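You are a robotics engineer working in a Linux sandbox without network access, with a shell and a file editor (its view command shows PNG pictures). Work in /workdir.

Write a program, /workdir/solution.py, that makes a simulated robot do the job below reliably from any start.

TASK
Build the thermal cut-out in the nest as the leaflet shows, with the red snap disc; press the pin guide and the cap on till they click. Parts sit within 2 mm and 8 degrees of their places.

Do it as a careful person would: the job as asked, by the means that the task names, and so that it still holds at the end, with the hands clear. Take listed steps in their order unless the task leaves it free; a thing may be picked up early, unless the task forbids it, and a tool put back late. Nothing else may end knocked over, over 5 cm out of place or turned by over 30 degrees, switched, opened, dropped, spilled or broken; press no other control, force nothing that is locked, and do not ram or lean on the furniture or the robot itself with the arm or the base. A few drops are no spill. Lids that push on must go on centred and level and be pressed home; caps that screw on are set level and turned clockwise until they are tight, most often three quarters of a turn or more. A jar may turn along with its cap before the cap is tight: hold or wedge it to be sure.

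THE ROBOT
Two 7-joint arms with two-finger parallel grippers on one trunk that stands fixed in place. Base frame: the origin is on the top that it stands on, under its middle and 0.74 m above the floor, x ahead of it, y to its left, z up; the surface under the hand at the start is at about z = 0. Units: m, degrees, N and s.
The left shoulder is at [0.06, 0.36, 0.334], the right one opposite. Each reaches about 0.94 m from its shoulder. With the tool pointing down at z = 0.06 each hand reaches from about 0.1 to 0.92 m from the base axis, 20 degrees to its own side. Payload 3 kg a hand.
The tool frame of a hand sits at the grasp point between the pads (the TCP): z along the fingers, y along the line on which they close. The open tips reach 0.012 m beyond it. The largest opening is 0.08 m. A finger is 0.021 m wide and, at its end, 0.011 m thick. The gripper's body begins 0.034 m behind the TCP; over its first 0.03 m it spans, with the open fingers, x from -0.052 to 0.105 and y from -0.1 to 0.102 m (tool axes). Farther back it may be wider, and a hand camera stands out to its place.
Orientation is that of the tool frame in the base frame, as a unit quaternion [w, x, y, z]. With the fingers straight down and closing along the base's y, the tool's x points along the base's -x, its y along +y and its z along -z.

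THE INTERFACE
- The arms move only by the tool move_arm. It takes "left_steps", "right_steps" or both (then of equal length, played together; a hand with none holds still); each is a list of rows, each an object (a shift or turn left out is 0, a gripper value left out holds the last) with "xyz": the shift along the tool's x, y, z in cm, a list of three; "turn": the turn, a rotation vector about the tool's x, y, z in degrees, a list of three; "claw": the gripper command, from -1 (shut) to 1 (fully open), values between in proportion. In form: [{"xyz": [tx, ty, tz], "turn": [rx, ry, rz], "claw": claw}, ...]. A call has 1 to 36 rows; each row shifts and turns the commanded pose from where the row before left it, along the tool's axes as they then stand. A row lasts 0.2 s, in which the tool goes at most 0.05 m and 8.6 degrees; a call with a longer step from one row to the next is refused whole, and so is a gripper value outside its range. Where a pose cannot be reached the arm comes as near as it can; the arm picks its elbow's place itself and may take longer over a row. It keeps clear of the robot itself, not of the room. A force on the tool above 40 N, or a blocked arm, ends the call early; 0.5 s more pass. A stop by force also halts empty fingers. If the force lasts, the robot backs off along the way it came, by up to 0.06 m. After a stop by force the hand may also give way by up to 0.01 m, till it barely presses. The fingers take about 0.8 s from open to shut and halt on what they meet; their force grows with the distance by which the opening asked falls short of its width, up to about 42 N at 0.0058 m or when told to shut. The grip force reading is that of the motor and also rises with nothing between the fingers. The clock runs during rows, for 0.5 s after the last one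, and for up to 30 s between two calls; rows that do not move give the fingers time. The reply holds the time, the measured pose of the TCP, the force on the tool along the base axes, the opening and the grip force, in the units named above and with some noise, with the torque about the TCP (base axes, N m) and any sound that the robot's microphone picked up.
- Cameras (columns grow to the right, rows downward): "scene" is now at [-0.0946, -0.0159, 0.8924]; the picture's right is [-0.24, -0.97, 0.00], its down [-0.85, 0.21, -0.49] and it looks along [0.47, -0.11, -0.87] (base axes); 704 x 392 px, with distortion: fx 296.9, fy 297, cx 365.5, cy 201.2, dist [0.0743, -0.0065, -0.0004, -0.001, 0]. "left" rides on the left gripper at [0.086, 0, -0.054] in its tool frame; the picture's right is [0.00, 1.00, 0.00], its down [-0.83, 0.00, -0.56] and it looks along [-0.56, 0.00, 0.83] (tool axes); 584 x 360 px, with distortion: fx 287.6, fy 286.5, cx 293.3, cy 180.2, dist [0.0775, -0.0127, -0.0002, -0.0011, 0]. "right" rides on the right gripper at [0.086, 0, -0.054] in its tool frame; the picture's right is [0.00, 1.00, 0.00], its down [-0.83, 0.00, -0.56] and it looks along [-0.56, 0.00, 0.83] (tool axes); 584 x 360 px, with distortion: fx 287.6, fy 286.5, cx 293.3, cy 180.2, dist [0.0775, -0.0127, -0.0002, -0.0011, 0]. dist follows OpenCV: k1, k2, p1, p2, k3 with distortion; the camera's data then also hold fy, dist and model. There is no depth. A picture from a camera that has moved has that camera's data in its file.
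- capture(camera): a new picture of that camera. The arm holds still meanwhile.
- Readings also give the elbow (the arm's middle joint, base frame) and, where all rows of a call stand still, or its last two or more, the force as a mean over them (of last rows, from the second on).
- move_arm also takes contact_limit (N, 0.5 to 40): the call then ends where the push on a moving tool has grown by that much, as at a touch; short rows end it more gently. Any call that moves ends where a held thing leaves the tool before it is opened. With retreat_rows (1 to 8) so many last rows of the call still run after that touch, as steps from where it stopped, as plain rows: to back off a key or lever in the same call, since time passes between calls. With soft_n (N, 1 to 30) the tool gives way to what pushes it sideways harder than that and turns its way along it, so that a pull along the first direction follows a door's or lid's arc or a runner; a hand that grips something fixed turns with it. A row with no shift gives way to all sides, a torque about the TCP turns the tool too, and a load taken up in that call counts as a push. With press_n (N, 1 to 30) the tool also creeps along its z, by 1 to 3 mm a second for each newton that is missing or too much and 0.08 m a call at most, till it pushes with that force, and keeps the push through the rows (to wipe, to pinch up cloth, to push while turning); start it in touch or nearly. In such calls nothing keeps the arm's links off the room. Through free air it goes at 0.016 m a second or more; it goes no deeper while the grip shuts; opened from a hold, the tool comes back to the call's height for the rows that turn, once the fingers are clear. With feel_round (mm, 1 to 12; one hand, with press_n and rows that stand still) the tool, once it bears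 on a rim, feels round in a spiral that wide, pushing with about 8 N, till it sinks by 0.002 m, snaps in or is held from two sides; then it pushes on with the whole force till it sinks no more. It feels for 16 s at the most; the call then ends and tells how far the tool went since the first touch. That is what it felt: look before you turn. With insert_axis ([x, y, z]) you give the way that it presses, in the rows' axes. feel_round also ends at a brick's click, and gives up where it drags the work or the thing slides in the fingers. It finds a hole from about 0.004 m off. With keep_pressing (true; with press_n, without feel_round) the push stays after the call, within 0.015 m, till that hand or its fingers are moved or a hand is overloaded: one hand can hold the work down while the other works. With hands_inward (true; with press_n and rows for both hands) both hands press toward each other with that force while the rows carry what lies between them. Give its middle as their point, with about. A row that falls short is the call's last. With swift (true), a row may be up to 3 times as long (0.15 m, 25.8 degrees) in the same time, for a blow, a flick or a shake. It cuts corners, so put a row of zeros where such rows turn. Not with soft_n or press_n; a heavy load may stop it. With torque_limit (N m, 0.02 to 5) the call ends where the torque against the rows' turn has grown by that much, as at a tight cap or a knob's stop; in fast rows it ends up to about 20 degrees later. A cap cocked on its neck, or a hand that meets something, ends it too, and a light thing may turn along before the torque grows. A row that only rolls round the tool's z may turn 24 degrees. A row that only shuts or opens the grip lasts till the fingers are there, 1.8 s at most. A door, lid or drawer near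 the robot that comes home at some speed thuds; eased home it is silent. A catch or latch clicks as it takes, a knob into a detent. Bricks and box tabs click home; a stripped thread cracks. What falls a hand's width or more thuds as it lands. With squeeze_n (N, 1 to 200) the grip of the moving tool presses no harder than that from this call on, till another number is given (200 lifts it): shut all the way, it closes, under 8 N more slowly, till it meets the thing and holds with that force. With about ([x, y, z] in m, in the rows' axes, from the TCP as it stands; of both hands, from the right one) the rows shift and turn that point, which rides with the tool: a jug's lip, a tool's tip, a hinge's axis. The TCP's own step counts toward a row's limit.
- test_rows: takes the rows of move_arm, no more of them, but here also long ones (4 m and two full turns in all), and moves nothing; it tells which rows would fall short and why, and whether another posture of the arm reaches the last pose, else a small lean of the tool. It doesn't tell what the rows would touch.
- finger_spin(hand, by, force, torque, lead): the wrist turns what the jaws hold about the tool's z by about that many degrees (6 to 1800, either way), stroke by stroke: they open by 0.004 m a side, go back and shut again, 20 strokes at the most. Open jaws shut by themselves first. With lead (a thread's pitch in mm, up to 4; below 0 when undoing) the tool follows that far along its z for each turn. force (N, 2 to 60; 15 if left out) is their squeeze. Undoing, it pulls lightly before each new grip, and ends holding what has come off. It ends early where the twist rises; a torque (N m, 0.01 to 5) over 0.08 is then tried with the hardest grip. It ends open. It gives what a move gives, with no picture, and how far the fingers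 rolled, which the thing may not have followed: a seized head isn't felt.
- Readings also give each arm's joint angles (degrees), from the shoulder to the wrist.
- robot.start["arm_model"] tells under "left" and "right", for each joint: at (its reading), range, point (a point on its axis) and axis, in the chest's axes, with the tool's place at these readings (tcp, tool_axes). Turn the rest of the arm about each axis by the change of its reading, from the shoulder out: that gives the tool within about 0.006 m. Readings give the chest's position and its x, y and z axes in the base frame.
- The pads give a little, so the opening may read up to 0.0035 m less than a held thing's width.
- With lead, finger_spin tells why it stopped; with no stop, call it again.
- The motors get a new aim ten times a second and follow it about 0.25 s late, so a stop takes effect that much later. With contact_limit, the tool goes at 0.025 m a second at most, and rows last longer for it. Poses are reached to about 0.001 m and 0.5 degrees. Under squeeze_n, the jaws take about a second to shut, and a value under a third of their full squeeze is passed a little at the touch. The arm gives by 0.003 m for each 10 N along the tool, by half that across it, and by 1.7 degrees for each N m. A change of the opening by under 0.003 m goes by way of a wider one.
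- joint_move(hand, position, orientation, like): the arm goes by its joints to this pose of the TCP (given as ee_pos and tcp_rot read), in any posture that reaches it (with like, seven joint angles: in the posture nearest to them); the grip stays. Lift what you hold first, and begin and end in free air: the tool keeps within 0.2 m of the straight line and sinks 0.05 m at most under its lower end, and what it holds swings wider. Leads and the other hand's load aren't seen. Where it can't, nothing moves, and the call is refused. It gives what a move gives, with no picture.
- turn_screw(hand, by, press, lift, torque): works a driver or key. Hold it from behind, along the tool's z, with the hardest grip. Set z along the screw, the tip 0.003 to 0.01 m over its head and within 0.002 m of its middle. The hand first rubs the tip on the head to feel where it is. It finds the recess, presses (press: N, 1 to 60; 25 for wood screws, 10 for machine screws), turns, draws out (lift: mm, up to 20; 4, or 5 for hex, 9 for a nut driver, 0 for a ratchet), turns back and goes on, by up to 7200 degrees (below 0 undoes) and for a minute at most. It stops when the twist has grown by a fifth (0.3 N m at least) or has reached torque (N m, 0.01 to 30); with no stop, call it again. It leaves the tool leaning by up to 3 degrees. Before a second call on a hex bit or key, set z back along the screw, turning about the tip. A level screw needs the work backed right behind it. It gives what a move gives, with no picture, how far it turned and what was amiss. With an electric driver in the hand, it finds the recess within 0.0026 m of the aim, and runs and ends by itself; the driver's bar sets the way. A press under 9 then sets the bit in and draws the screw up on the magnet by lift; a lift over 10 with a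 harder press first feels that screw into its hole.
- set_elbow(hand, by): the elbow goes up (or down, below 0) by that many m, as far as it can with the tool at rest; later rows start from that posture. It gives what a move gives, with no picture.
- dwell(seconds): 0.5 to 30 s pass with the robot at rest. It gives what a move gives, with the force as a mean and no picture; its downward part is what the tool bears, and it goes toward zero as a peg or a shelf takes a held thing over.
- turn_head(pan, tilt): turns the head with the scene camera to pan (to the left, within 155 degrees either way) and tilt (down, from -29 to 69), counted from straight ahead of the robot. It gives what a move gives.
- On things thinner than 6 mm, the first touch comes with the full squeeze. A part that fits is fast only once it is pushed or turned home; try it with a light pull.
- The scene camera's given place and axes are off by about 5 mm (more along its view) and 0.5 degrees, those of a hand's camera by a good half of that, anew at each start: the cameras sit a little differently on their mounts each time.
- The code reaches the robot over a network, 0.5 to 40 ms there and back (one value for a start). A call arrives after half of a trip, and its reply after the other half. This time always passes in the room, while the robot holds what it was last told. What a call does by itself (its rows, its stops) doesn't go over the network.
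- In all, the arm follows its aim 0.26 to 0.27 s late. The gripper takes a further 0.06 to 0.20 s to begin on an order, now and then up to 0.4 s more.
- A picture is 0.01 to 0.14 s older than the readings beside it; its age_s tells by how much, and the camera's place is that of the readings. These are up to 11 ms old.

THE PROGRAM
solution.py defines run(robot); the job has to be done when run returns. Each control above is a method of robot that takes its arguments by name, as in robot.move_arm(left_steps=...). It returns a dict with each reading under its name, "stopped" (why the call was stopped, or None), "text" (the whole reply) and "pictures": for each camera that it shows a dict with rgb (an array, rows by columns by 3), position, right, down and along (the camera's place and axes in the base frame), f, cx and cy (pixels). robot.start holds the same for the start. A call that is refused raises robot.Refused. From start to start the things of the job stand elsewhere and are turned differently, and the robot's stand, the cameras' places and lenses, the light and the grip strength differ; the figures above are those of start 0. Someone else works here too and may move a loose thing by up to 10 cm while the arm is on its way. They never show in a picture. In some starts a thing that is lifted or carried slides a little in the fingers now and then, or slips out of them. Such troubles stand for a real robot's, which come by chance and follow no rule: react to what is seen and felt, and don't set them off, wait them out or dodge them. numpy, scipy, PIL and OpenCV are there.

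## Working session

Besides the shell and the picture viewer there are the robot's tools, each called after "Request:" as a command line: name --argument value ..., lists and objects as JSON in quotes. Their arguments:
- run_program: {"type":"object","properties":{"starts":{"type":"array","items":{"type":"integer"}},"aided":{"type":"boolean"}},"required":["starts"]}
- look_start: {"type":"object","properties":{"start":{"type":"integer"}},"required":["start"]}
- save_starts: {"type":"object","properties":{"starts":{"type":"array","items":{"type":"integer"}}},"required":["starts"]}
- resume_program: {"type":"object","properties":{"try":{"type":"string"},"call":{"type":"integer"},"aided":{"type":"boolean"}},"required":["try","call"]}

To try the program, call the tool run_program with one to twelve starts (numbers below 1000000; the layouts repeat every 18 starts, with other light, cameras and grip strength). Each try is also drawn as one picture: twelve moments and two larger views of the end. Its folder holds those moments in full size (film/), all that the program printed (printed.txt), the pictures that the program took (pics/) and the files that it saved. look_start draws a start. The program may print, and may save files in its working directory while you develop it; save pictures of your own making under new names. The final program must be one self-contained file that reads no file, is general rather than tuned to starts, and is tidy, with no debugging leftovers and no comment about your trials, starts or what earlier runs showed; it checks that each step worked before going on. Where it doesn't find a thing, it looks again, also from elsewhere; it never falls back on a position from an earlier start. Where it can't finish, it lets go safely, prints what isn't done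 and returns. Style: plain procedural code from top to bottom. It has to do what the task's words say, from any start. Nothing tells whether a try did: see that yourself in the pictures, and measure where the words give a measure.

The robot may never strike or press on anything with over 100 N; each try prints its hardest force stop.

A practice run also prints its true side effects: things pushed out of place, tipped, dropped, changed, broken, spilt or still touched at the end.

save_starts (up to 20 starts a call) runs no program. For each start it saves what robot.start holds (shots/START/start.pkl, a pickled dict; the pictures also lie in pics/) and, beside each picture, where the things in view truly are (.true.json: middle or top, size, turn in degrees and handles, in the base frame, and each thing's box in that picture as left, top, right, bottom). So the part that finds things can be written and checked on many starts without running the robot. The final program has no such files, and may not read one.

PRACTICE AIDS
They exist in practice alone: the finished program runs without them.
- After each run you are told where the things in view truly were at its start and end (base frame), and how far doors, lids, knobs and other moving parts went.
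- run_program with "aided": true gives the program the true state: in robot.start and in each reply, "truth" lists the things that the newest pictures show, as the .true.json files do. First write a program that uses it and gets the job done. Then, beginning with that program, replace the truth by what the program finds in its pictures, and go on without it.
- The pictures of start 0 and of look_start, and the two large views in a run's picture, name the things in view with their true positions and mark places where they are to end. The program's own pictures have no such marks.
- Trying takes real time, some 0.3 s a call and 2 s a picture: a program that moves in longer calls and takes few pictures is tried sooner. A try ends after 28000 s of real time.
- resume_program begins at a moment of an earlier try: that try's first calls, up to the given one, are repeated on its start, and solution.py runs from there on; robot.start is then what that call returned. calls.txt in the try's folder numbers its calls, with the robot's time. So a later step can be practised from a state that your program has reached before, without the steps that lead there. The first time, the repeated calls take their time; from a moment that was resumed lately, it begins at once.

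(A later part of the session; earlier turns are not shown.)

```bash
cd /workdir && cat dev/p5_task.py
```

```text
# ---------------------------------------------------------------- planning a grip

ORDER = ['body', 'terminal', 'terminal', 'bridge', 'guide', 'disc', 'cap']
FLAT_SIDED = ('body', 'terminal', 'guide')
SNAPS_ON = ('guide', 'cap')

# For each part: the fingertips' place on it, and the turns and widths at which it can be gripped.
GRIPS = {
    'body': ((0, 0, 8), [(0, 40), (180, 40), (90, 46), (270, 46)]),
    'terminal': ((12.8, 0, 2), [(0, 12), (180, 12)]),
    'bridge': ((0, 0, 7), [(turn, 8) for turn in range(0, 360, 15)]),
    'guide': ((0, 0, 3.5), [(0, 40), (180, 40), (90, 46), (270, 46)]),
    'disc': ((0, 0, 5), [(turn, 30) for turn in range(0, 360, 15)]),
    'cap': ((0, 0, 3), [(turn, 41) for turn in range(0, 360, 15)]),
}

# Leans of the hand for getting at a part that is hemmed in, and how far short of its middle the fingertips stay.
SIDE_GRIPS = [(0, 0), (-12, 0), (20, 0), (-22, 0), (35, 0), (-22, 5), (-30, 0), (-30, 3), (-30, 6)]

# For each part: the part that carries it, its seat on that one, how far above the seat it meets its guides,
# and how near the seat it comes without being pressed.
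SEATS = {
    'body': ('nest', (0, 0, 16), 5, 1.5), 'terminal': ('body', (21.5, 0, 6), 12, 1.5),
    'bridge': ('body', (0, 0, 12), 6, 1.5), 'guide': ('body', (0, 0, 18), 5, 3.0),
    'disc': ('guide', (0, 0, 8), 4.5, 1.5), 'cap': ('guide', (0, 0, 8), 8.5, 5.2),
}


def height_of(kind):
    return EDGES[kind][:, 2].max()


def carrier_of(kind):
    return next(thing for thing in world['built'] if thing['kind'] == SEATS[kind][0])


def free_seats(kind):
    """The poses, on the part that carries it, which a part may take."""
    seats = [frame(yaw=turn) @ frame(SEATS[kind][1]) for turn in range(0, 360, 180 if PERIOD[kind] else 30)]
    taken = [thing['pose'] for thing in world['built'] if thing['kind'] == kind]
    return [seat for seat in seats if all(apart(carrier_of(kind)['pose'] @ seat, pose) > 10 for pose in taken)]


def strain(hand, tool):
    """A cost that grows as a pose nears the limits of the arm's reach or of its wrist, or one that has failed."""
    x, y = tool[:2, 3] - ARM_FEET[hand]
    radius, roll = np.hypot(x, y), abs(wrist_yaw(hand, tool) - np.degrees(np.arctan2(y, x)) + 45 * SIDE[hand])
    failures = sum(other == hand and np.abs(difference(pose, tool)).max() < 10 for other, pose in world['failed'])
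    return max(360 - radius, 0) / 30 + max(radius - 600, 0) / 60 + roll / 150 + max(roll - 140, 0) / 5 + failures


def room_to_grip(tool, width, points):
    return min(clearance(tool, finger_boxes(width + extra), points) for extra in (0, 10))


def grip_options(thing, pose):
    """Ways to take a loose part from this pose straight to a seat, the best first."""
    kind, points, options = thing['kind'], obstacles(thing), []
    tips, turns = GRIPS[kind]
    for turn, width in turns:
        grip = pointing_down(np.add(tips, (0, 0, TIP)), turn)
        room = room_to_grip(pose @ grip, width, points)
        for seat in free_seats(kind) if room > 1.5 else []:
            placed = carrier_of(kind)['pose'] @ seat @ grip
            for hand in HANDS if clearance(placed, finger_boxes(width + 5), points) > 0.4 else []:
                cost = 12 / room + strain(hand, pose @ grip) + strain(hand, placed) + (turn % 180 > 0) * bool(PERIOD[kind])
                options.append({'hand': hand, 'grip': grip, 'width': width, 'seat': seat, 'cost': cost})
    return sorted(options, key=lambda option: option['cost'])


def side_grips(thing):
    """Ways to get hold of a loose part just to move it, leaning or askew if need be; the best first."""
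    kind, points, options = thing['kind'], obstacles(thing), []
    lowest = 4.5 if kind == 'bridge' else 1.5
    outline = EDGES[kind][EDGES[kind][:, 2] > lowest, :2]
    for turn, (lean, short) in itertools.product(range(0, 360, 15), SIDE_GRIPS):
        width, askew = np.ptp(outline @ frame(yaw=turn)[:2, 1]), bool(turn % 90) and kind in FLAT_SIDED
        tips = pointing_down((0, 0, lowest + 10 * abs(np.sin(np.radians(lean)))), turn) @ frame((short, 0, 0))
        grip = pointing_down(tips[:3, 3], turn, lean) @ frame((0, 0, -TIP))
        room = room_to_grip(thing['pose'] @ grip, width, points)
        for hand in HANDS if room > 1.5 and width < 70 else []:
            cost = 12 / room + strain(hand, thing['pose'] @ grip) + abs(lean) / 15 + short / 5 + 2 * askew + width / 40
            options.append({'hand': hand, 'grip': grip, 'width': width, 'cost': cost})
    return sorted(options, key=lambda option: option['cost'])


def free_places(thing):
    """Poses on the open table from which a part can be taken to its seat, each with the cost of that."""
    points, nest = obstacles(thing)[:, :2], world['built'][0]['pose']
    spots = [np.array([x, nest[1, 3] + y]) for x in range(160, 381, 20) for y in range(-220, 221, 20)]
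    spots.sort(key=lambda spot: np.linalg.norm(spot - thing['pose'][:2, 3]) / 30 + max(abs(spot[1]) - 150, 0) / 4
               + max(240 - spot[0], 0) / 8 - min(np.linalg.norm(points - spot, axis=1).min(), 60))
    chosen = []
    for spot in spots[:60]:
        if len(chosen) < 4 and all(np.linalg.norm(spot - other) > 70 for other in chosen):
            chosen.append(spot)
    places = [frame((*spot, 0), yaw_of(thing['pose']) + turn) for spot in chosen
              for turn in ((0, 50, -50, 100, -100) if thing['kind'] in FLAT_SIDED else (0,))]
    return [(place, options[0]['cost']) for place in places if (options := grip_options(thing, place))]


def places_for(hand, grip, places, points):
    """Those of the free places where a hand with this grip has room to put the part, the best first."""
    ranked = sorted(places, key=lambda entry: entry[1] + strain(hand, entry[0] @ grip))
    return [place for place, _ in ranked if clearance(place @ grip, finger_boxes(60), points) > 6]


def reachable(thing, options, count):
    """Of each hand's best options those that its arm can get to, with the route there."""
    for hand in dict.fromkeys(option['hand'] for option in options):
        make_room_for(hand)
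        for option in [option for option in options if option['hand'] == hand][:count]:
            there = find_route(hand, thing['pose'] @ option['grip'], thing)
            if there:
                yield option, there


def plan_grip(thing):
    """The best way to take a loose part to a seat that an arm can really follow; None if there is none."""
    for option, there in reachable(thing, grip_options(thing, thing['pose']), 16):
        if find_route(option['hand'], carrier_of(thing['kind'])['pose'] @ option['seat'] @ option['grip'], thing, there):
            note('plan', thing['kind'], option['hand'], pp(there[-1]), 'cost', option['cost'])
            return option
    return None


def plan_move_aside(thing):
    """A way to take a part from where it is hemmed in to the open table; None if there is none."""
    places = free_places(thing)
    for option, there in reachable(thing, side_grips(thing), 30):
        for place in places_for(option['hand'], option['grip'], places, obstacles(thing))[:4]:
            if find_route(option['hand'], place @ option['grip'], thing, there):
                note('plan aside', thing['kind'], option['hand'], pp(there[-1]), 'to', pp(place), 'cost', option['cost'])
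                return dict(option, place=place)
    return None


# ---------------------------------------------------------------- picking a part up

def blockers(things):
    return [(SHAPES[thing['kind']], thing['pose']) for thing in things]


def without(things, thing):
    return [other for other in things if other is not thing]


def nearest_turn(kind, pose, former):
    """Of the poses in which a part looks the same, the one turned most like the former."""
    turn = wrap(yaw_of(pose) - yaw_of(former))
    return pose @ frame(yaw=(wrap(turn, PERIOD[kind]) if PERIOD[kind] else 0) - turn)


def update_loose(view, thing):
    """Renews the places of a part and its neighbours from a picture; tells whether the part was seen."""
    missing = []
    for other in world['loose']:
        shown = in_picture(view, project(view, other['pose'][:3, 3]), 30)
        if other is thing or shown and apart(other['pose'], thing['pose']) < 120:
            pose, score = locate(view, other['kind'], other['pose'], 6, 180 if other['kind'] == 'terminal' else 14)
            note('   seen', other['kind'], pp(pose), 'moved', apart(pose, other['pose']), 'score', score, credibility(view, other['kind'], pose, score))
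            if credibility(view, other['kind'], pose, score) > 0.4:
                other['pose'] = pose
            else:
                missing.append(other)
    for other in list(missing):
        kind = other['kind']
        sightings = [{'kind': kind, 'pose': pose, 'credit': score}
                     for _, pose, score in find_parts(view, [kind], world['leaflet'], other['pose'], 130)]
        sightings = [sighting for sighting in sightings if sighting['credit'] > 0.4
                     and not any(overlap(sighting, known) for known in without(world['loose'], other))]
        for sighting in choose_things(sightings, [kind]):
            note('   found again', kind, pp(sighting['pose']), sighting['credit'])
            other['pose'] = nearest_turn(kind, sighting['pose'], other['pose'])
            missing = without(missing, other)
    return all(other is not thing for other in missing)


def look_for(hand, thing, yaw):
    """Looks at a loose part from above, and from higher up if it is not there; tells whether it was seen."""
    for z, lean in ((130, 0), (290, 20)):
        spots = (apply(frame(thing['pose'][:3, 3], yaw), (-back, 0, z)) for back in (0, 50, 100))
        if any(travel(hand, pointing_down(spot, yaw, lean * share)) for spot, share in zip(spots, (1, 0.5, 0))):
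            if update_loose(look(hand), thing):
                return True
    world['mistaken'].append((thing['kind'], thing['pose']))
    world['loose'] = without(world['loose'], thing)
    return False


def pose_in_hand(kind, tool, pose):
    """Where a part that stood at this pose sits in the tool's frame once the pads have centred and squared it."""
    held = invert(tool) @ pose
    if kind in FLAT_SIDED:
        held[:3, :3] = frame(yaw=-wrap(np.degrees(np.arctan2(held[1, 0], held[0, 0])), 90))[:3, :3] @ held[:3, :3]
    held[1, 3] = 0
    return held


def pick_up(thing, option):
    """Grips a loose part; tells whether the hand holds it. If not, the grip has to be planned anew."""
    hand, kind, grip, planned = option['hand'], thing['kind'], option['grip'], thing['pose']
    set_fingers(hand, option['width'] + 10)
    if not look_for(hand, thing, yaw_of(planned @ grip)):
        return False
    change = difference(planned, thing['pose'])
    if np.linalg.norm(change[:2]) > 6 or abs(change[5]) > 8:
        return False
    height = height_of(kind) + 7 + TIP - grip[2, 3] + 10 * abs(grip[2, 0])
    if not (travel(hand, shifted(thing['pose'] @ grip, (0, 0, height + 20)), thing)
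            and move(hand, [shifted(thing['pose'] @ grip, (0, 0, height))], 5.0, contact_limit=4)):
        return False
    pose, score = locate(look(hand, blockers(world['built'])), kind, thing['pose'], 3, 5)
    note('hover', kind, pp(pose), difference(thing['pose'], pose), score)
    if score < 0.35:
        return False
    thing['pose'] = pose
    settle(hand, shifted(pose @ grip, (0, 0, height)), 0.6)
    if move(hand, [shifted(world['aim'][hand], (0, 0, -height))], 3.0, contact_limit=3):
        settle(hand, pose @ grip, 0.45)
        set_fingers(hand, 0)
        note('gripped', kind, 'opening', opening(hand), difference(pose @ grip, tool_pose(hand)))
        if -4 < opening(hand) - option['width'] < 2 or 'place' in option and opening(hand) > 3:
            world['loose'] = without(world['loose'], thing)
            world['holding'] = dict(option, kind=kind, origin=pose, held=pose_in_hand(kind, tool_pose(hand), pose))
            return True
        set_fingers(hand, option['width'] + 10)
    raise_by(hand, height + 10)
    return False


# ---------------------------------------------------------------- putting a part down

def still_held():
    """Whether anything is left between the fingers of the hand that carries a part."""
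    if world['holding'] and opening(world['holding']['hand']) < 3:
        note('LOST', world['holding']['kind'], pp(tool_pose(world['holding']['hand'])))
        world['holding'] = None
    return world['holding'] is not None


def release():
    holding, world['holding'] = world['holding'], None
    set_fingers(holding['hand'], holding['width'] + 6)
    raise_by(holding['hand'], 30, 10.0)


def set_down(place):
    """Puts the held part on the table at this place; tells whether the hand is empty then."""
    kind, hand, grip = (world['holding'][key] for key in ('kind', 'hand', 'grip'))
    if travel(hand, shifted(place @ grip, (0, 0, 14))) and still_held():
        move(hand, [shifted(place @ grip, (0, 0, -3))], 1.0, contact_limit=2.5)
        note('set down', kind, difference(place @ grip, tool_pose(hand)))
        release()
        world['loose'].insert(0, {'kind': kind, 'pose': place})
    return not still_held()


def put_back():
    """Sets the held part down where it came from, or else on the open table."""
    holding = world['holding']
    if set_down(holding['origin']):
        return
    park(holding['hand'])
    places = free_places({'kind': holding['kind'], 'pose': holding['origin']})
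    places = [holding['origin']] + places_for(holding['hand'], holding['grip'], places, obstacles())
    if still_held() and not any(set_down(place) for place in places):
        raise Unfinished(f'the {holding["kind"]} cannot be put down')


# ---------------------------------------------------------------- putting a part in

def check_grip():
    """A picture of the held part if it still sits in the fingers as it was gripped, else None.
    The bridge may turn about its pin; that is allowed for."""
    holding = world['holding']
    kind, view = holding['kind'], look(holding['hand'], blockers(world['built']))
    pose = view['tool'] @ holding['held']
    if kind == 'bridge':
        pose = pose @ frame(yaw=yaw_of(invert(pose) @ locate(view, kind, pose, 1, 18)[0]))
        note('   turned', difference(view['tool'] @ holding['held'], pose)[5])
        holding['held'] = invert(view['tool']) @ pose
    sags = np.arange(-2, 12.1, 0.5)
    scores = [edge_score(view, kind, shifted(pose, (0, 0, -sag))) for sag in sags]
    note('held', kind, 'opening', opening(holding['hand']), 'sag', sags[np.argmax(scores)], max(scores))
    note_truth(kind, pose)
    return view if still_held() and sags[np.argmax(scores)] < 2 and max(scores) > 0.28 else None


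def lower_into(seat):
    """Lowers the held part onto its seat; tells whether it got there.
    Where the part lands on a rim, it is lifted and tried at the next likeliest spot."""
    holding = world['holding']
    hand, (depth, enough) = holding['hand'], SEATS[holding['kind']][2:]
    line = np.linspace(-2.4, 2.4, 25)
    offsets = np.stack(np.meshgrid(line, line, indexing='ij'), -1)
    chance = (1 + np.square(offsets / (0.75, 0.65)).sum(-1)) ** -3.0
    for _ in range(12):
        nominal = seat @ invert(holding['held'])
        offset = offsets.reshape(-1, 2)[cv2.GaussianBlur(chance, (0, 0), 2).argmax()]
        settle(hand, shifted(nominal @ frame((*offset, 0)), (0, 0, depth + 2.5)))
        height = depth + 2.5
        for limit in (3, 4, 5, 5):
            move(hand, [at_height(world['aim'][hand], nominal[2, 3] - 2)], 1.0, contact_limit=limit)
            miss = difference(nominal, tool_pose(hand))
            sunk, height = height + miss[2], -miss[2]
            note('lowered', offset, miss, world['reply'][hand + '_wrist_force'])
            if not still_held():
                return False
            if height < enough:
                return True
            if sunk < 0.3 or height > depth - 0.5:
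                break
        chance *= 1 - 0.9 * np.exp(-(np.square(offsets - miss[:2]).sum(-1) / 0.6 ** 2) ** 2)
        move(hand, [at_height(world['aim'][hand], nominal[2, 3] + max(depth, height) + 3)], 4.0)
        if check_grip() is None:
            break
    return False


def press_home(hand, kind, seat, yaw):
    """Presses on a part with both fingertips till it has clicked and lies at the height of its seat."""
    home = pointing_down(apply(seat, (0, 0, height_of(kind) + TIP)), yaw)
    set_fingers(hand, 22)
    settle(hand, shifted(home, (0, 0, 9)), 0.6)
    move(hand, [shifted(home, (0, 0, -2))], 1.0, contact_limit=4)
    for force in (16, 22, 30):
        ask('move_arm', **{hand + '_steps': [{}] * 12}, press_n=force)
        world['aim'][hand] = tool_pose(hand)
        height = tool_pose(hand)[2, 3] - home[2, 3]
        note('pressed', force, difference(home, tool_pose(hand)), world['reply'][hand + '_wrist_force'], world['clicked'])
        if world['clicked'] and height < 1.5:
            break
    raise_by(hand, 20, 10.0)
    if height > (1.5 if world['clicked'] else 0.6):
        raise Unfinished(f'the {kind} does not click home')


def check_seated(hand, kind, seat):
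    """The pose of a part that has been put in, as seen from just above it or, failing that, from higher up."""
    set_fingers(hand, 80)
    for _ in range(3):
        pose, score = locate(look(hand, blockers(world['built'])), kind, seat, 2, 6)
        miss = difference(seat, pose)
        note('placed', kind, pp(pose), miss, score)
        if np.linalg.norm(miss[:2]) < 2.2 and abs(miss[5]) < 8 and score > 0.35:
            return pose
        raise_by(hand, 30)
    raise Unfinished(f'the {kind} does not sit as it should')


def put_in():
    """Takes the held part to its seat and leaves it there; tells whether that could be done with this grip."""
    holding = world['holding']
    hand, kind, carrier = holding['hand'], holding['kind'], carrier_of(holding['kind'])
    above = shifted(carrier['pose'] @ holding['seat'] @ invert(holding['held']), (0, 0, SEATS[kind][2] + 5))
    if not (travel(hand, shifted(above, (0, 0, 9))) and still_held()
            and move(hand, [above], 3.0, contact_limit=3) and still_held()):
        return False
    view = check_grip()
    if view is None:
        return False
    view['blockers'] = blockers(without(world['built'], carrier)) + [(SHAPES[kind], view['tool'] @ holding['held'])]
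    pose, score = refine(view, carrier['kind'], carrier['pose'], (0.5, 0.5, 0, 0, 0, 0.5))
    note('carrier', difference(carrier['pose'], pose), score)
    seat = pose @ holding['seat']
    world['clicked'] = False
    if not lower_into(seat):
        return False
    release()
    if kind in SNAPS_ON:
        press_home(hand, kind, seat, yaw_of(above))
    world['built'].append({'kind': kind, 'pose': check_seated(hand, kind, seat)})
    return True


# ---------------------------------------------------------------- the job

def still_to_do():
    return ORDER[max(len(world['built']) - 1, 0):]


def plan_next(kind):
    """A loose part of this kind and a way to grip it. The table is surveyed anew where there is none."""
    for attempt in range(3):
        if attempt:
            world['loose'] = survey(still_to_do() + ['spare disc'])
        for hand in HANDS:
            if twisted(hand):
                park(hand)
        for planner, thing in itertools.product((plan_grip, plan_move_aside), world['loose']):
            option = planner(thing) if thing['kind'] == kind else None
            if option:
                return thing, option
        note('no plan', kind, sum(thing['kind'] == kind for thing in world['loose']))
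    raise Unfinished(f'no {kind} was found within reach')


def fit_part(kind):
    """Gets one part from the table into its seat."""
    for _ in range(16):
        thing, option = plan_next(kind)
        attempt = option['hand'], thing['pose'] @ option['grip']
        if not pick_up(thing, option):
            world['failed'].append(attempt)
        elif 'place' in option:
            set_down(option['place'])
        elif put_in():
            return
        if still_held():
            put_back()
    raise Unfinished(f'the {kind} could not be fitted')


def let_go():
    """Lowers a part that is still held onto whatever lies below it and opens the fingers."""
    if still_held():
        hand = world['holding']['hand']
        move(hand, [at_height(world['aim'][hand], TIP)], 4.0, contact_limit=3)
        release()


def run(robot):
    world.update(robot=robot, reply=robot.start, table={}, loose=[], built=[], mistaken=[], failed=[], holding=None,
                 leaflet=None, clutter=np.zeros((0, 2)))
    world['aim'] = {hand: tool_pose(hand) for hand in HANDS}
    world['mount'] = {hand: invert(tool_pose(hand)) @ camera_pose(robot.start['pictures'][hand]) for hand in HANDS}
    try:
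        for hand in HANDS:
            move(hand, [at_height(world['aim'][hand], max(330, world['aim'][hand][2, 3]))])
        world['built'] = survey(['nest'])
        if not world['built']:
            raise Unfinished('the nest was not found')
        for hand in HANDS:
            calibrate(hand, world['built'][0])
        for kind in ORDER:
            fit_part(kind)
        print('The cut-out is built.')
    except (Unfinished, robot.Refused) as trouble:
        note('UNFINISHED', trouble)
        let_go()
        print(f'Not done: {trouble}. Still to be fitted: {", ".join(still_to_do())}.')
    for hand in HANDS:
        park(hand)
    note('end')
```

```bash
cd /workdir && cat dev/p0_head.py dev/p1_vision.py
```

```text
"""Assemble the thermal cut-out in its nest.

Order: ceramic body, two terminal blocks, contact bridge, pin guide, red snap disc, sensing cap.
Lengths are in mm and angles in degrees; a pose is a 4 x 4 matrix in the robot's base frame.
"""
import itertools

import cv2
import numpy as np
from scipy.spatial.transform import Rotation


# ---------------------------------------------------------------- geometry

def frame(position=(0, 0, 0), yaw=0.0):
    """A level pose."""
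    return motion([*position, 0, 0, yaw])


def motion(step):
    """The pose given by a shift and a rotation vector."""
    pose = np.eye(4)
    pose[:3, :3] = Rotation.from_rotvec(step[3:6], degrees=True).as_matrix()
    pose[:3, 3] = step[:3]
    return pose


def difference(start, end):
    """Shift and rotation vector from one pose to another, in the axes of the first."""
    step = invert(start) @ end
    return np.r_[step[:3, 3], Rotation.from_matrix(step[:3, :3]).as_rotvec(degrees=True)]


def invert(pose):
    return np.linalg.inv(pose)


def apply(pose, points):
    return np.asarray(points, float) @ pose[:3, :3].T + pose[:3, 3]


def shifted(pose, shift):
    """The pose moved along the base axes."""
    return frame(shift) @ pose


def yaw_of(pose):
    return np.degrees(np.arctan2(-pose[0, 1], pose[1, 1]))


def wrap(angle, period=360.0):
    return (angle + period / 2) % period - period / 2


def apart(pose, other):
    """Distance between two poses across the table."""
    return np.linalg.norm(pose[:2, 3] - other[:2, 3])


# ---------------------------------------------------------------- shapes of the parts

def box(x0, x1, y0, y1, z0, z1, solid=True):
    return solid, 'box', (min(x0, x1), max(x0, x1), min(y0, y1), max(y0, y1), z0, z1)


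def cylinder(x, y, radius, z0, z1, solid=True):
    return solid, 'cylinder', (x, y, radius, z0, z1)


def half_body(s):
    return [box(-22.9, 22.9, s * 13.1, s * 19.9, 6, 18), box(-6.8, 6.8, s * 5.9, s * 12.6, 6, 15.7),
            box(17.1, 22.9, s * 4.7, s * 13.1, 6, 18), box(-17.1, -22.9, s * 4.7, s * 13.1, 6, 18),
            cylinder(s * 18.5, s * 16.1, 1.9, 18, 20.5)]


SHAPES = {
    'nest': [box(-55, 55, -40, 40, 0, 21), box(-34.8, 34.8, -20.8, 20.8, 16, 21, False)],
    'body': [box(-33.9, 33.9, -19.9, 19.9, 0, 6)] + half_body(1) + half_body(-1),
    'terminal': [box(2.1, 11.9, -5.9, 5.9, 0, 12), box(-5.1, 2.1, -3.9, 3.9, 0, 6),
                 box(-11.9, -5.1, -5.9, 5.9, 0, 6), cylinder(7, 0, 3.4, 12, 14)],
    'bridge': [box(-15.9, 15.9, -4.9, 4.9, 0, 2.9), cylinder(0, 0, 3.9, 2.9, 12.8)],
    'guide': [box(-22.9, 22.9, -19.9, 19.9, 0, 8), cylinder(0, 0, 18.3, 8, 12.5),
              cylinder(0, 0, 15.5, 8, 12.5, False), cylinder(0, 0, 4.9, 0, 8, False),
              cylinder(18.5, 16.2, 2.6, 0, 8, False), cylinder(-18.5, -16.2, 2.6, 0, 8, False)],
    'disc': [cylinder(0, 0, 15, 0, 8), cylinder(0, 0, 10.4, 7, 8, False)],
    'cap': [cylinder(0, 0, 20.4, 0, 11.7)],
}
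SHAPES['spare disc'] = SHAPES['disc']

# The turn after which a part looks the same again; 0 for a round one.
PERIOD = {'nest': 180, 'body': 180, 'terminal': 360, 'bridge': 180, 'guide': 180,
          'disc': 0, 'cap': 0, 'spare disc': 0}


def inside(shape, points):
    x, y, z = points[..., 0], points[..., 1], points[..., 2]
    result = np.zeros(x.shape, bool)
    for solid, form, d in shape:
        hit = (z > d[-2]) & (z < d[-1])
        if form == 'box':
            hit &= (x > d[0]) & (x < d[1]) & (y > d[2]) & (y < d[3])
        else:
            hit &= (x - d[0]) ** 2 + (y - d[1]) ** 2 < d[2] ** 2
        result = result | hit if solid else result & ~hit
    return result


def creases(shape):
    """Points about 1 mm apart on the sharp edges of a shape, with the edges' directions."""
    axes, rows = np.eye(3), []
    for _, form, d in shape:
        if form == 'cylinder':
            angle = np.linspace(0, 2 * np.pi, 2 * int(3.2 * d[2]), endpoint=False)
            out = np.c_[np.cos(angle), np.sin(angle), 0 * angle]
            for z in d[3:]:
                rows.append(np.c_[out * d[2] + [d[0], d[1], z], np.cross(axes[2], out), out, 0 * out + axes[2]])
            continue
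        limits = np.reshape(d, (3, 2))
        for a, b, c in ((0, 1, 2), (1, 2, 0), (2, 0, 1)):
            count = int(limits[a, 1] - limits[a, 0] - 1)
            for i, j in ((0, 0), (0, 1), (1, 0), (1, 1)):
                points = np.zeros((max(count, 0), 3))
                points[:, a] = limits[a].mean() + np.arange(len(points)) - (count - 1) / 2
                points[:, b], points[:, c] = limits[b, i], limits[c, j]
                rows.append(np.c_[points, np.tile(axes[[a, b, c]].ravel(), (len(points), 1))])
    rows = np.vstack(rows)
    filled = sum(inside(shape, rows[:, :3] + i * rows[:, 6:9] + j * rows[:, 9:]).astype(int)
                 for i in (-0.15, 0.15) for j in (-0.15, 0.15))
    return rows[filled % 2 == 1, :6]


EDGES = {kind: creases(shape) for kind, shape in SHAPES.items()}


# ---------------------------------------------------------------- pictures and edge fitting

def camera_pose(picture):
    pose = frame(1000 * np.asarray(picture['position']))
    pose[:3, :3] = Rotation.from_matrix(np.c_[picture['right'], picture['down'], picture['along']]).as_matrix()
    return pose


def make_view(picture, camera):
    """A picture together with its camera's pose and lens."""
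    return {'image': cv2.GaussianBlur(picture['rgb'].astype(np.float32), (0, 0), 0.7), 'camera': camera,
            'focal': np.array([picture['f'], picture.get('fy', picture['f'])]),
            'centre': np.array([picture['cx'], picture['cy']]),
            'distortion': picture.get('dist', np.zeros(5)), 'blockers': [], 'maps': {}}


def project(view, points, camera=None):
    local = apply(invert(view['camera'] if camera is None else camera), points)
    x, y = (np.clip(local[..., i] / np.maximum(local[..., 2], 1.0), -1.6, 1.6) for i in (0, 1))
    k1, k2, p1, p2, k3 = view['distortion']
    r2 = x * x + y * y
    gain = 1 + r2 * (k1 + r2 * (k2 + r2 * k3))
    bent = np.stack([x * gain + 2 * p1 * x * y + p2 * (r2 + 2 * x * x),
                     y * gain + p1 * (r2 + 2 * y * y) + 2 * p2 * x * y], -1)
    return bent * view['focal'] + view['centre']


def in_picture(view, pixels, border=4):
    size = np.array(view['image'].shape[1::-1])
    return ((pixels >= border) & (pixels < size - 1 - border)).all(-1)


def sample(image, pixels):
    """Interpolated values of an image at a two-dimensional array of places."""
    pixels = pixels.astype(np.float32)
    return cv2.remap(image, pixels[..., 0], pixels[..., 1], cv2.INTER_LINEAR, borderMode=cv2.BORDER_REPLICATE)


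def hidden(view, points, blockers):
    """Which points have one of the (shape, pose) pairs between them and the camera."""
    rays = view['camera'][:3, 3] - points
    rays /= np.linalg.norm(rays, axis=1)[:, None]
    result = np.zeros(len(points), bool)
    for shape, pose in blockers:
        back = invert(pose)
        steps = np.r_[np.arange(0.5, 12, 0.8), np.arange(12, 64, 2.0)]
        result |= inside(shape, apply(back, points)[:, None] + (rays @ pose[:3, :3])[:, None] * steps[:, None]).any(1)
    return result


def behind_fingers(view, points):
    """Which points the camera cannot see because of its own hand's fingers."""
    eye = apply(invert(view['tool']), view['camera'][:3, 3])
    rays = apply(invert(view['tool']), points) - eye
    rays[np.abs(rays) < 1e-6] = 1e-6
    result = np.zeros(points.shape[:-1], bool)
    for low, high in view['fingers']:
        a, b = (low - eye) / rays, (high - eye) / rays
        enter, leave = np.minimum(a, b).max(-1), np.maximum(a, b).min(-1)
        result |= (enter < leave) & (enter < 1)
    return result


def visible_edges(view, kind, pose, stride=1):
    """The visible edge points of a part (in its own frame), their pixels and the edges' normals there."""
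    edges = EDGES[kind][::stride]
    points = apply(pose, edges[:, :3])
    pixels = project(view, points)
    keep = in_picture(view, pixels) & ~behind_fingers(view, points)
    keep[keep] = ~hidden(view, points[keep], [(SHAPES[kind], pose)] + view['blockers'])
    edges, pixels = edges[keep], pixels[keep]
    along = project(view, apply(pose, edges[:, :3] + 0.1 * edges[:, 3:])) - pixels
    along /= np.linalg.norm(along, axis=1)[:, None] + 1e-9
    return edges[:, :3], pixels, np.c_[-along[:, 1], along[:, 0]]


def millimetres_per_pixel(view, pose):
    return np.linalg.norm(view['camera'][:3, 3] - pose[:3, 3]) / view['focal'][0]


def edge_maps(view, blur):
    """How clearly each pixel lies on an edge, for eight directions of the edge's normal."""
    if blur not in view['maps']:
        image = np.log(view['image'] + 20)
        if blur > 1:
            image = cv2.GaussianBlur(image, (0, 0), 0.5 * blur)
        gx, gy = (cv2.Sobel(image, cv2.CV_32F, *order) * blur / 8 for order in ((1, 0), (0, 1)))
        xx, xy, yy = (gx * gx).sum(2), (gx * gy).sum(2), (gy * gy).sum(2)
        across = [np.sqrt(np.maximum(np.cos(a) ** 2 * xx + np.sin(2 * a) * xy + np.sin(a) ** 2 * yy, 0))
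                  for a in np.arange(8) * np.pi / 8]
        across = np.array(across, np.float32)
        strength = np.maximum(across - np.roll(across, 4, axis=0), 0)
        view['maps'][blur] = strength / (strength + 0.06)
    return view['maps'][blur]


def search(view, kind, pose, reach, turn, keep=3):
    """The best matches for a part within a reach and a turn of the given pose, on a grid."""
    scale = millimetres_per_pixel(view, pose)
    blur = int(np.clip(round(1.0 / scale), 1, 3))
    maps, step = edge_maps(view, blur), scale * blur
    line = np.arange(-np.ceil(reach / step), np.ceil(reach / step) + 1) * step
    shifts = np.stack(np.meshgrid(line, line), -1).reshape(-1, 2)
    radius = np.linalg.norm(EDGES[kind][:, :2], axis=1).max()
    turn = min(turn, PERIOD[kind] / 2)
    yaws = np.linspace(-turn, turn, 1 + 2 * int(np.ceil(np.radians(turn) * radius / (1.6 * step))))
    found = []
    for yaw in yaws:
        turned = pose @ frame(yaw=yaw)
        points, pixels, normals = visible_edges(view, kind, turned, 1 + len(EDGES[kind]) // 320)
        if len(points) < 15:
            continue
        points = apply(turned, points)
        slope = np.stack([project(view, points + axis) - pixels for axis in np.eye(3)[:2]])
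        places = np.rint(pixels + np.tensordot(shifts, slope, 1)).astype(int)
        direction = np.rint(np.arctan2(normals[:, 1], normals[:, 0]) / (np.pi / 8)).astype(int) % 8
        scores = maps[direction, places[..., 1].clip(0, maps.shape[1] - 1),
                      places[..., 0].clip(0, maps.shape[2] - 1)].mean(1)
        found.append((scores.max(), yaw, shifted(turned, [*shifts[scores.argmax()], 0])))
    best = []
    for score, yaw, candidate in sorted(found, key=lambda f: -f[0]):
        if len(best) < keep and score > 0.7 * max(f[0] for f in found) and all(abs(wrap(yaw - other, PERIOD[kind])) > 20 for other, _ in best):
            best.append((yaw, candidate))
    return [candidate for _, candidate in best]


def match_edges(view, kind, pose, reach):
    """Pairs the model's visible edge points with the picture's edges within a reach in pixels."""
    points, pixels, normals = visible_edges(view, kind, pose)
    if len(points) == 0:
        return points, pixels, normals, np.zeros(0), np.zeros(0)
    steps = np.arange(-reach - 1, reach + 1.01, 0.25)
    lines = pixels[:, None] + steps[:, None] * normals[:, None]
    along = np.c_[normals[:, 1], -normals[:, 0]][:, None]
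    profiles = [sample(view['image'], lines + k * along) for k in (-1, 0, 1)]
    profile = sum(profiles) / 3
    slope = np.linalg.norm(profile[:, 6:] - profile[:, :-6], axis=2)
    sideways = np.linalg.norm(profiles[2] - profiles[0], axis=2)[:, 3:-3]
    contrast = np.maximum(slope - 0.5 * sideways, 0) / (profile[:, 3:-3].mean(2) + 20)
    peaks = (slope[:, 1:-1] >= slope[:, :-2]) & (slope[:, 1:-1] > slope[:, 2:])
    merit = peaks * np.sqrt(contrast[:, 1:-1]) * np.exp(-0.5 * (steps[4:-4] / (0.6 * reach)) ** 2)
    row, best = np.arange(len(points)), merit.argmax(1) + 1
    before, peak, after = slope[row, best - 1], slope[row, best], slope[row, best + 1]
    offset = steps[best + 3] + 0.25 * np.clip((before - after) / (2 * (before - 2 * peak + after) - 1e-9), -0.5, 0.5)
    weight = (merit.max(1) > 0) * contrast[row, best] ** 2 / (contrast[row, best] ** 2 + 0.08 ** 2)
    return points, pixels + offset[:, None] * normals, normals, weight, offset


def robust_step(residuals, weights, sigmas, so_far, width):
    """One Gauss-Newton step that discounts outliers; sigmas tell how far each unknown may be from its start."""
    size = len(sigmas)
    base = residuals(np.zeros(size))
    slope = np.stack([(residuals(0.01 * axis) - base) / 0.01 for axis in np.eye(size)], 1)
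    prior, step = np.diag(1 / np.square(sigmas)), np.zeros(size)
    for _ in range(6):
        trust = weights / (1 + ((base + slope @ step) / width) ** 2)
        step = -np.linalg.solve(slope.T @ (slope * trust[:, None]) + prior, slope.T @ (trust * base) + prior @ so_far)
    return step


def edge_score(view, kind, pose):
    """The share of a part's visible edges that the picture bears out at this pose."""
    _, _, _, weight, offset = match_edges(view, kind, pose, 2)
    return float(np.sum(weight * np.exp(-0.5 * (offset / 0.8) ** 2)) / max(len(weight), 30))


def refine(view, kind, pose, sigmas=None, reaches=(4, 3, 2, 2)):
    """Fits a part's pose to the picture's edges. By default the part stays level at its height."""
    if sigmas is None:
        sigmas = (20, 20, 0, 0, 0, 20 if PERIOD[kind] else 0)
    free = np.eye(6)[np.flatnonzero(sigmas)]
    total = np.zeros(len(free))
    for reach in reaches:
        points, targets, normals, weights, _ = match_edges(view, kind, pose, reach)
        if weights.sum() < 5:
            break

        def residuals(step):
            return ((project(view, apply(pose @ motion(step @ free), points)) - targets) * normals).sum(1)

        step = robust_step(residuals, weights, free @ sigmas, total, 0.25 * reach)
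        pose, total = pose @ motion(step @ free), total + step
    return pose, edge_score(view, kind, pose)


def locate(view, kind, pose, reach, turn):
    """Pose and score of the best fit of a level part near the given pose."""
    fits = [refine(view, kind, start) for start in search(view, kind, pose, reach, turn)]
    return max(fits, key=lambda fit: fit[1], default=(pose, 0.0))
```

```bash
cd /workdir && cat dev/p2_find.py dev/p3_robot.py
```

```text
# ---------------------------------------------------------------- finding things on the table

CELL = 2.0
GRID = np.stack(np.meshgrid(np.arange(-40, 640, CELL), np.arange(-520, 620, CELL), indexing='ij'), -1)
ARM_FEET = {'left': np.array([60.0, 360.0]), 'right': np.array([60.0, -360.0])}
LEAFLET_WIDTH, LEAFLET_HEIGHT, LEAFLET_LEAN = 420.0, 265.0, 0.36


def ring(radius, z, count=12):
    angle = np.arange(count) * 2 * np.pi / count
    return np.c_[radius * np.cos(angle), radius * np.sin(angle), np.full(count, float(z))]


# Points on the upper faces where a part shows its own colour.
COLOUR_SPOTS = {
    'nest': [(x, y, 21) for x in (-45, 45) for y in (-25, 0, 25)],
    'body': [(x, y, 18) for x in (-10, 0, 10) for y in (-16.5, 16.5)],
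    'terminal': [(-8.5, -3, 6), (-8.5, 0, 6), (-8.5, 3, 6), (-3, 0, 6), (4, -4, 12), (4, 4, 12), (10, -4, 12), (10, 4, 12)],
    'bridge': [(x, y, 2.9) for x in (-13, -10, 10, 13) for y in (-2, 2)],
    'guide': [(x, y, 8) for x in (-20, 20) for y in (-8, 8)] + list(ring(10, 8, 4)),
    'disc': ring(12.7, 8), 'spare disc': ring(12.7, 8), 'cap': ring(12, 11.7),
}


def tints(image):
    """Red over green, green over blue and brightness, each as a logarithm."""
    level = np.log(image + 8)
    return np.stack([level[..., 0] - level[..., 1], level[..., 1] - level[..., 2], level.mean(-1)], -1)


def has_colour(kind, tint):
    """Whether tints, taken relative to the table's, suit a kind of part."""
    red, yellow, light = np.moveaxis(tint, -1, 0)
    if kind == 'nest':
        return (red + yellow < -0.09) & (red + yellow > -0.5)
    if kind == 'body':
        return (light > 0.1) & (red + yellow > 0.07) & (red + yellow < 0.45)
    if kind == 'terminal':
        return (yellow > 0.2) & (red < 0.62 * yellow)
    if kind == 'bridge':
        return (yellow > 0.2) & (red > 0.5 * yellow) & (red < 1.6 * yellow)
    if kind == 'disc':
        return (red > 0.35) & (yellow < 0.45 * red)
    if kind == 'spare disc':
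        return (red < -0.1) & (yellow < -0.25)
    grey = (np.abs(red) < 0.15) & (np.abs(yellow) < 0.15)
    return grey & (light < -0.15 if kind == 'guide' else light > -0.25)


def flatten(view, z):
    """The picture laid onto the table's grid at a height, and the cells that it covers."""
    points = np.concatenate([GRID, np.full(GRID.shape[:2] + (1,), float(z))], -1)
    pixels = project(view, points)
    return sample(view['image'], pixels), in_picture(view, pixels, 1) & ~behind_fingers(view, points)


def table_tint(views):
    """The table's tints as one camera sees them."""
    cells = []
    for view in views:
        image, covered = flatten(view, 0)
        cells.append(tints(image[covered & (GRID[..., 0] < 420) & (np.abs(GRID[..., 1]) < 300)]))
    return np.median(np.vstack(cells), 0)


def find_leaflet(views):
    """Pose of the middle of the leaflet's front foot, the long bright step across the table; None if unseen."""
    steps = np.zeros(GRID.shape[:2], np.float32)
    for view in views:
        image, covered = flatten(view, 0)
        light = cv2.blur(tints(image)[..., 2], (3, 3))
        step = np.roll(light, -3, 0) - np.roll(light, 3, 0)
        valid = np.roll(covered, -4, 0) & np.roll(covered, 4, 0) & (GRID[..., 0] > 300) & (GRID[..., 0] < 625)
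        steps = np.maximum(steps, valid * np.clip(step / 0.3, 0, 1))
    steps = cv2.blur(steps.astype(np.float32), (1, 3))
    best = (0.55, None)
    for yaw in np.arange(-25, 25.1, 1.0):
        turned = apply(frame(yaw=yaw), np.dstack([GRID, 0 * steps]))[..., :2]
        cells = (turned - GRID[0, 0]) / CELL
        lines = cv2.remap(steps, *np.moveaxis(cells[..., ::-1].astype(np.float32), -1, 0), cv2.INTER_LINEAR)
        lines = cv2.blur(lines, (int(LEAFLET_WIDTH / CELL), 1), borderType=cv2.BORDER_CONSTANT)
        peak = np.unravel_index(lines.argmax(), lines.shape)
        if lines[peak] > best[0]:
            best = (lines[peak], frame([*turned[peak], 0], yaw))
    return best[1]


def covered_by_fixtures(view, leaflet, points):
    """Which points on the table lie behind the leaflet, an arm's foot or the mast, seen from the camera."""
    eye = view['camera'][:3, 3]
    result = np.zeros(points.shape[:-1], bool)
    for (x, y), radius, height in [(foot, 72, 330) for foot in ARM_FEET.values()] + [((0, 0), 42, 110)]:
        for z in np.arange(0, min(height, eye[2] - 20), 30.0):
            crossing = points[..., :2] + (eye[:2] - points[..., :2]) * z / eye[2]
            result |= np.linalg.norm(crossing - (x, y), axis=-1) < radius
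    if leaflet is not None:
        eye, local = apply(invert(leaflet), eye), apply(invert(leaflet), points)
        depth, eye_depth = local[..., 0] - LEAFLET_LEAN * local[..., 2], eye[0] - LEAFLET_LEAN * eye[2]
        share = np.clip(depth / np.maximum(depth - eye_depth, 1e-6), 0, 1)
        across = local[..., 1] + share * (eye[1] - local[..., 1])
        result |= (depth > -4) & (np.abs(across) < LEAFLET_WIDTH / 2 + 8)
    return result


def roundness(image, radius):
    """For each cell of a flattened picture, how clearly a circle of this radius lies around it."""
    level = np.log(image.mean(2) + 20)
    gx, gy = cv2.Sobel(level, cv2.CV_32F, 0, 1) / 8, cv2.Sobel(level, cv2.CV_32F, 1, 0) / 8
    total = np.zeros(level.shape, np.float32)
    for x, y, _ in ring(1.0, 0, 32):
        strength = np.maximum(np.abs(gx * x + gy * y) - np.abs(gy * x - gx * y), 0)
        shift = -int(round(x * radius / CELL)), -int(round(y * radius / CELL))
        total += np.roll(strength / (strength + 0.03), shift, (0, 1))
    return total / 32


def likely_places(view, kind, image, allowed):
    """Places on the table where the colours, or the round outline, suggest a part of this kind."""
    tint = tints(image) - view['table']
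    if kind == 'guide':
        tint[..., 2] = np.log((image.mean(2) + 8) / (cv2.medianBlur(image.mean(2).astype(np.uint8), 45) + 8.0))
    mask = has_colour(kind, tint).astype(np.float32)
    size = {'nest': 80, 'body': 40, 'guide': 40, 'cap': 30, 'disc': 28, 'spare disc': 28}.get(kind, 20)
    inner = cv2.GaussianBlur(mask, (0, 0), 0.35 * size / CELL)
    if kind == 'cap':
        merit = (roundness(image, 20.4) - 0.2) * (inner > 0.7)
    else:
        merit = inner - cv2.GaussianBlur(mask, (0, 0), size / CELL)
    width = int(size / CELL) | 1
    peaks = allowed & (merit > 0.1) & (merit >= cv2.dilate(merit, np.ones((width, width))))
    if kind in ('terminal', 'bridge'):
        warm = (tint[..., 0] + tint[..., 1] > 0.35).astype(np.float32)
        peaks &= cv2.blur(warm, (21, 21)) < 0.4
    return GRID[peaks][np.argsort(-merit[peaks])][:6 if kind in ('terminal', 'bridge') else 3]


def colour_score(view, kind, pose):
    """The share of a part's visible colour spots that have its colour."""
    spots = apply(pose, COLOUR_SPOTS[kind])
    pixels = project(view, spots)
    seen = in_picture(view, pixels, 1) & ~behind_fingers(view, spots)
    seen &= ~hidden(view, spots + pose[:3, 2] * 0.3, [(SHAPES[kind], pose)] + view['blockers'])
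    colours = sample(view['image'], pixels[None])[0][seen]
    fits = has_colour(kind, tints(colours) - view['table'])
    if kind == 'body' or kind in ('terminal', 'bridge') and fits.any():
        fits |= colours.max(1) > 235
    return float(fits.mean()) if seen.any() else 0.0


def alone_score(view, kind, pose):
    """The share of a line round the part's outline in the picture that shows bare table."""
    outline = cv2.convexHull(project(view, apply(pose, EDGES[kind][:, :3])).astype(np.float32))[:, 0]
    scale = millimetres_per_pixel(view, pose)
    corner = np.floor(outline.min(0) - 10 / scale - 4)
    mask = np.full(np.ceil(outline.max(0) + 10 / scale + 4 - corner).astype(int)[::-1], 1, np.uint8)
    cv2.fillConvexPoly(mask, np.rint(outline - corner).astype(np.int32), 0)
    distance = cv2.distanceTransform(mask, cv2.DIST_L2, 3)
    pixels = np.argwhere(np.abs(distance - 2 / scale - 1.5) < 0.6)[:, ::-1] + corner
    tint = tints(sample(view['image'], pixels[None])[0]) - view['table']
    return float(np.mean((tint[:, 0] < 0.14) & (tint[:, 1] < 0.18)))


def plain_score(view, pose):
    """The share of the cap's face that is free of edges."""
    spots = apply(pose, np.vstack([ring(radius, 11.7, 3 * radius) for radius in (4, 8, 12, 15)]))
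    edges = sample(edge_maps(view, 1).max(0), project(view, spots)[None])
    return float(np.mean(edges < 0.4))


def credibility(view, kind, pose, score):
    """The edge score of a part on the table, lessened where colours or surroundings don't suit it."""
    score *= min(1.0, 0.25 + colour_score(view, kind, pose)) * min(1.0, 0.15 + alone_score(view, kind, pose))
    return score * plain_score(view, pose) if kind == 'cap' else score


def find_parts(view, kinds, leaflet, near=None, reach=None):
    """The upright parts of these kinds that a picture shows on the table, as (kind, pose, score)."""
    image, covered = flatten(view, 9)
    allowed = cv2.erode(covered.astype(np.uint8), np.ones((11, 11))) > 0
    allowed &= ~covered_by_fixtures(view, leaflet, np.dstack([GRID, 0 * allowed]))
    if near is not None:
        allowed &= np.linalg.norm(GRID - near[:2, 3], axis=-1) < reach
    found = []
    for kind in kinds:
        for place in likely_places(view, kind, image, allowed):
            pose, score = locate(view, kind, frame([*place, 0]), 24 if kind in ('nest', 'body') else 11, 180)
            whole = in_picture(view, project(view, apply(pose, EDGES[kind][:, :3]))).mean()
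            score = credibility(view, kind, pose, score)
            if score > 0.3 and whole > 0.85:
                found.append((kind, pose, score))
    return found


def merge_sightings(sightings, views, leaflet):
    """One entry for each thing, the most credible first. Pictures that should show it and don't count against it."""
    things = []
    for kind, pose, score in sorted(sightings, key=lambda s: -s[2]):
        same = [t for t in things if t['kind'] == kind and apart(t['pose'], pose) < 14]
        if same:
            same[0]['scores'].append(score)
        else:
            things.append({'kind': kind, 'pose': pose, 'scores': [score]})
    for thing in things:
        around = apply(thing['pose'], ring(60 if thing['kind'] == 'nest' else 25, 9))
        chances = sum(bool((in_picture(view, project(view, around)) & ~behind_fingers(view, around)
                            & ~covered_by_fixtures(view, leaflet, around)).all()) for view in views)
        thing['credit'] = (sum(thing['scores']) + 0.4) / (max(chances, len(thing['scores'])) + 1)
    return sorted(things, key=lambda t: -t['credit'])


def find_clutter(views, leaflet, things):
    """Table cells that hold coloured things which are no parts of this job."""
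    coloured, plain = np.zeros((2,) + GRID.shape[:2], bool)
    for view in views:
        image, covered = flatten(view, 10)
        covered &= ~covered_by_fixtures(view, leaflet, np.dstack([GRID, 0 * covered]))
        tint = tints(image) - view['table']
        strong = cv2.morphologyEx((tint[..., 0] + tint[..., 1] > 0.4).astype(np.uint8), cv2.MORPH_OPEN, np.ones((3, 3)))
        coloured |= covered & (strong > 0)
        plain |= covered & (cv2.dilate(strong, np.ones((9, 9))) == 0)
    cells = GRID[::2, ::2][(coloured & ~plain)[::2, ::2]]
    for thing in things:
        radius = np.linalg.norm(EDGES[thing['kind']][:, :2], axis=1).max()
        cells = cells[np.linalg.norm(cells - thing['pose'][:2, 3], axis=1) > radius + 16]
    return cells



# ---------------------------------------------------------------- moving the arms

HANDS = ('left', 'right')
SIDE = {'left': 1, 'right': -1}
DOWN = np.diag([-1.0, 1.0, -1.0, 1.0])
TIP = 12.1

# What is known during a run: the robot, its last reply, the hands' aims and cameras, and the things on the table.
world = {}


class Unfinished(Exception):
    """The job cannot go on; the argument says why."""


def ask(control, **arguments):
    reply = getattr(world['robot'], control)(**arguments)
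    if 'left_ee_pos' in reply:
        world['reply'] = reply
    if any(sound in str(reply.get('heard')) for sound in ('snap', 'click')):
        world['clicked'] = True
    note_reply(control, arguments, reply)
    return reply


def tool_pose(hand):
    w, x, y, z = world['reply'][hand + '_tcp_rot']
    pose = frame(1000 * np.array(world['reply'][hand + '_ee_pos']))
    pose[:3, :3] = Rotation.from_quat([x, y, z, w]).as_matrix()
    return pose


def opening(hand):
    return 1000 * world['reply'][hand + '_opening']


def pointing_down(position, yaw=0.0, lean=0.0):
    """A tool pose with the fingers down; a lean about the line on which they close lifts the camera's side."""
    return frame(position, yaw) @ motion([0, 0, 0, 0, lean, 0]) @ DOWN


def wrist_yaw(hand, pose):
    """The tool's yaw, counted in the turn that the wrist can make at this place."""
    x, y = pose[:2, 3] - ARM_FEET[hand]
    middle = np.degrees(np.arctan2(y, x)) - 45 * SIDE[hand]
    return middle + wrap(yaw_of(pose) - middle)


def path(hand, stations, step=45.0, turn=8.0):
    """Poses along straight lines through the stations, the first one included."""
    poses = stations[:1]
    for start, end in zip(stations, stations[1:]):
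        shift, spin = end[:3, 3] - start[:3, 3], wrist_yaw(hand, end) - wrist_yaw(hand, start)
        rest = difference(start, frame(yaw=-spin) @ end)[3:]
        count = int(np.ceil(max(np.linalg.norm(shift) / step, (abs(spin) + np.linalg.norm(rest)) / turn) - 1e-6))
        for share in np.arange(1, count + 1) / count:
            pose = frame(yaw=share * spin) @ start @ motion([0, 0, 0, *(share * rest)])
            pose[:3, 3] = start[:3, 3] + share * shift
            poses.append(pose)
    return poses


def rows_along(poses):
    steps = [difference(start, end) for start, end in zip(poses, poses[1:])]
    return [{'xyz': (step[:3] / 10).tolist(), 'turn': step[3:].tolist()} for step in steps]


def rehearse(hand, stations):
    """What the robot says of a way through these stations from where the hand is; nothing moves."""
    rows = rows_along(path(hand, [world['aim'][hand]] + stations, 400.0, 120.0))
    try:
        text = ask('test_rows', **{hand + '_steps': rows or [{}]})['text']
    except world['robot'].Refused:
        return 'too long, it would fall short'
    note_test(hand, text, stations[-1])
    return text


def move(hand, stations, step=45.0, **options):
    """Moves a hand through the stations; tells whether it got there without a stop."""
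    poses = path(hand, [world['aim'][hand]] + stations, step)
    for first in range(0, len(poses) - 1, 36):
        part = poses[first:first + 37]
        reply = ask('move_arm', **{hand + '_steps': rows_along(part)}, **options)
        miss = difference(tool_pose(hand), part[-1])
        if reply['stopped'] or np.linalg.norm(miss[:3]) > 6 or np.linalg.norm(miss[3:]) > 3:
            world['aim'][hand] = tool_pose(hand)
            return False
        world['aim'][hand] = part[-1]
    return True


def settle(hand, target, tolerance=0.35):
    """Brings the tool's measured pose onto a target close by. A hop frees the joints, which stick in tiny moves."""
    move(hand, [target], 10.0)
    for attempt in range(6):
        miss = difference(tool_pose(hand), target)
        if (np.abs(miss) <= tolerance * np.array([1, 1, 2, 1.5, 1.5, 1.5])).all():
            break
        world['aim'][hand] = target @ invert(motion((0.6 if attempt else 1.0) * miss))
        move(hand, [shifted(target, (0, 0, 3)), target], 10.0)
    note('   settled', attempt, difference(tool_pose(hand), target))


def raise_by(hand, height, step=20.0):
    return move(hand, [shifted(world['aim'][hand], (0, 0, height))], step)


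def set_fingers(hand, width, squeeze=200):
    ask('move_arm', **{hand + '_steps': [{'claw': float(np.clip(width / 40 - 1, -1, 1))}, {}, {}]}, squeeze_n=squeeze)


def finger_boxes(width):
    """The fingers at this opening, as the low and high corners of boxes in the tool's frame."""
    boxes = [[(-10.5, width / 2, -10), (10.5, width / 2 + 14, TIP)],
             [(-10.5, width / 2 + 2, -34), (10.5, width / 2 + 26, -10)]]
    return np.sort(np.vstack([boxes, np.multiply(boxes, (1, -1, 1))]), axis=1)


def look(hand, blockers=()):
    """A picture from a hand at rest."""
    ask('dwell', seconds=0.5)
    view = make_view(ask('capture', camera=hand)['pictures'][hand], tool_pose(hand) @ world['mount'][hand])
    view.update(hand=hand, tool=tool_pose(hand), fingers=finger_boxes(opening(hand)), blockers=list(blockers),
                table=world['table'].get(hand))
    note_view(view)
    return view
```

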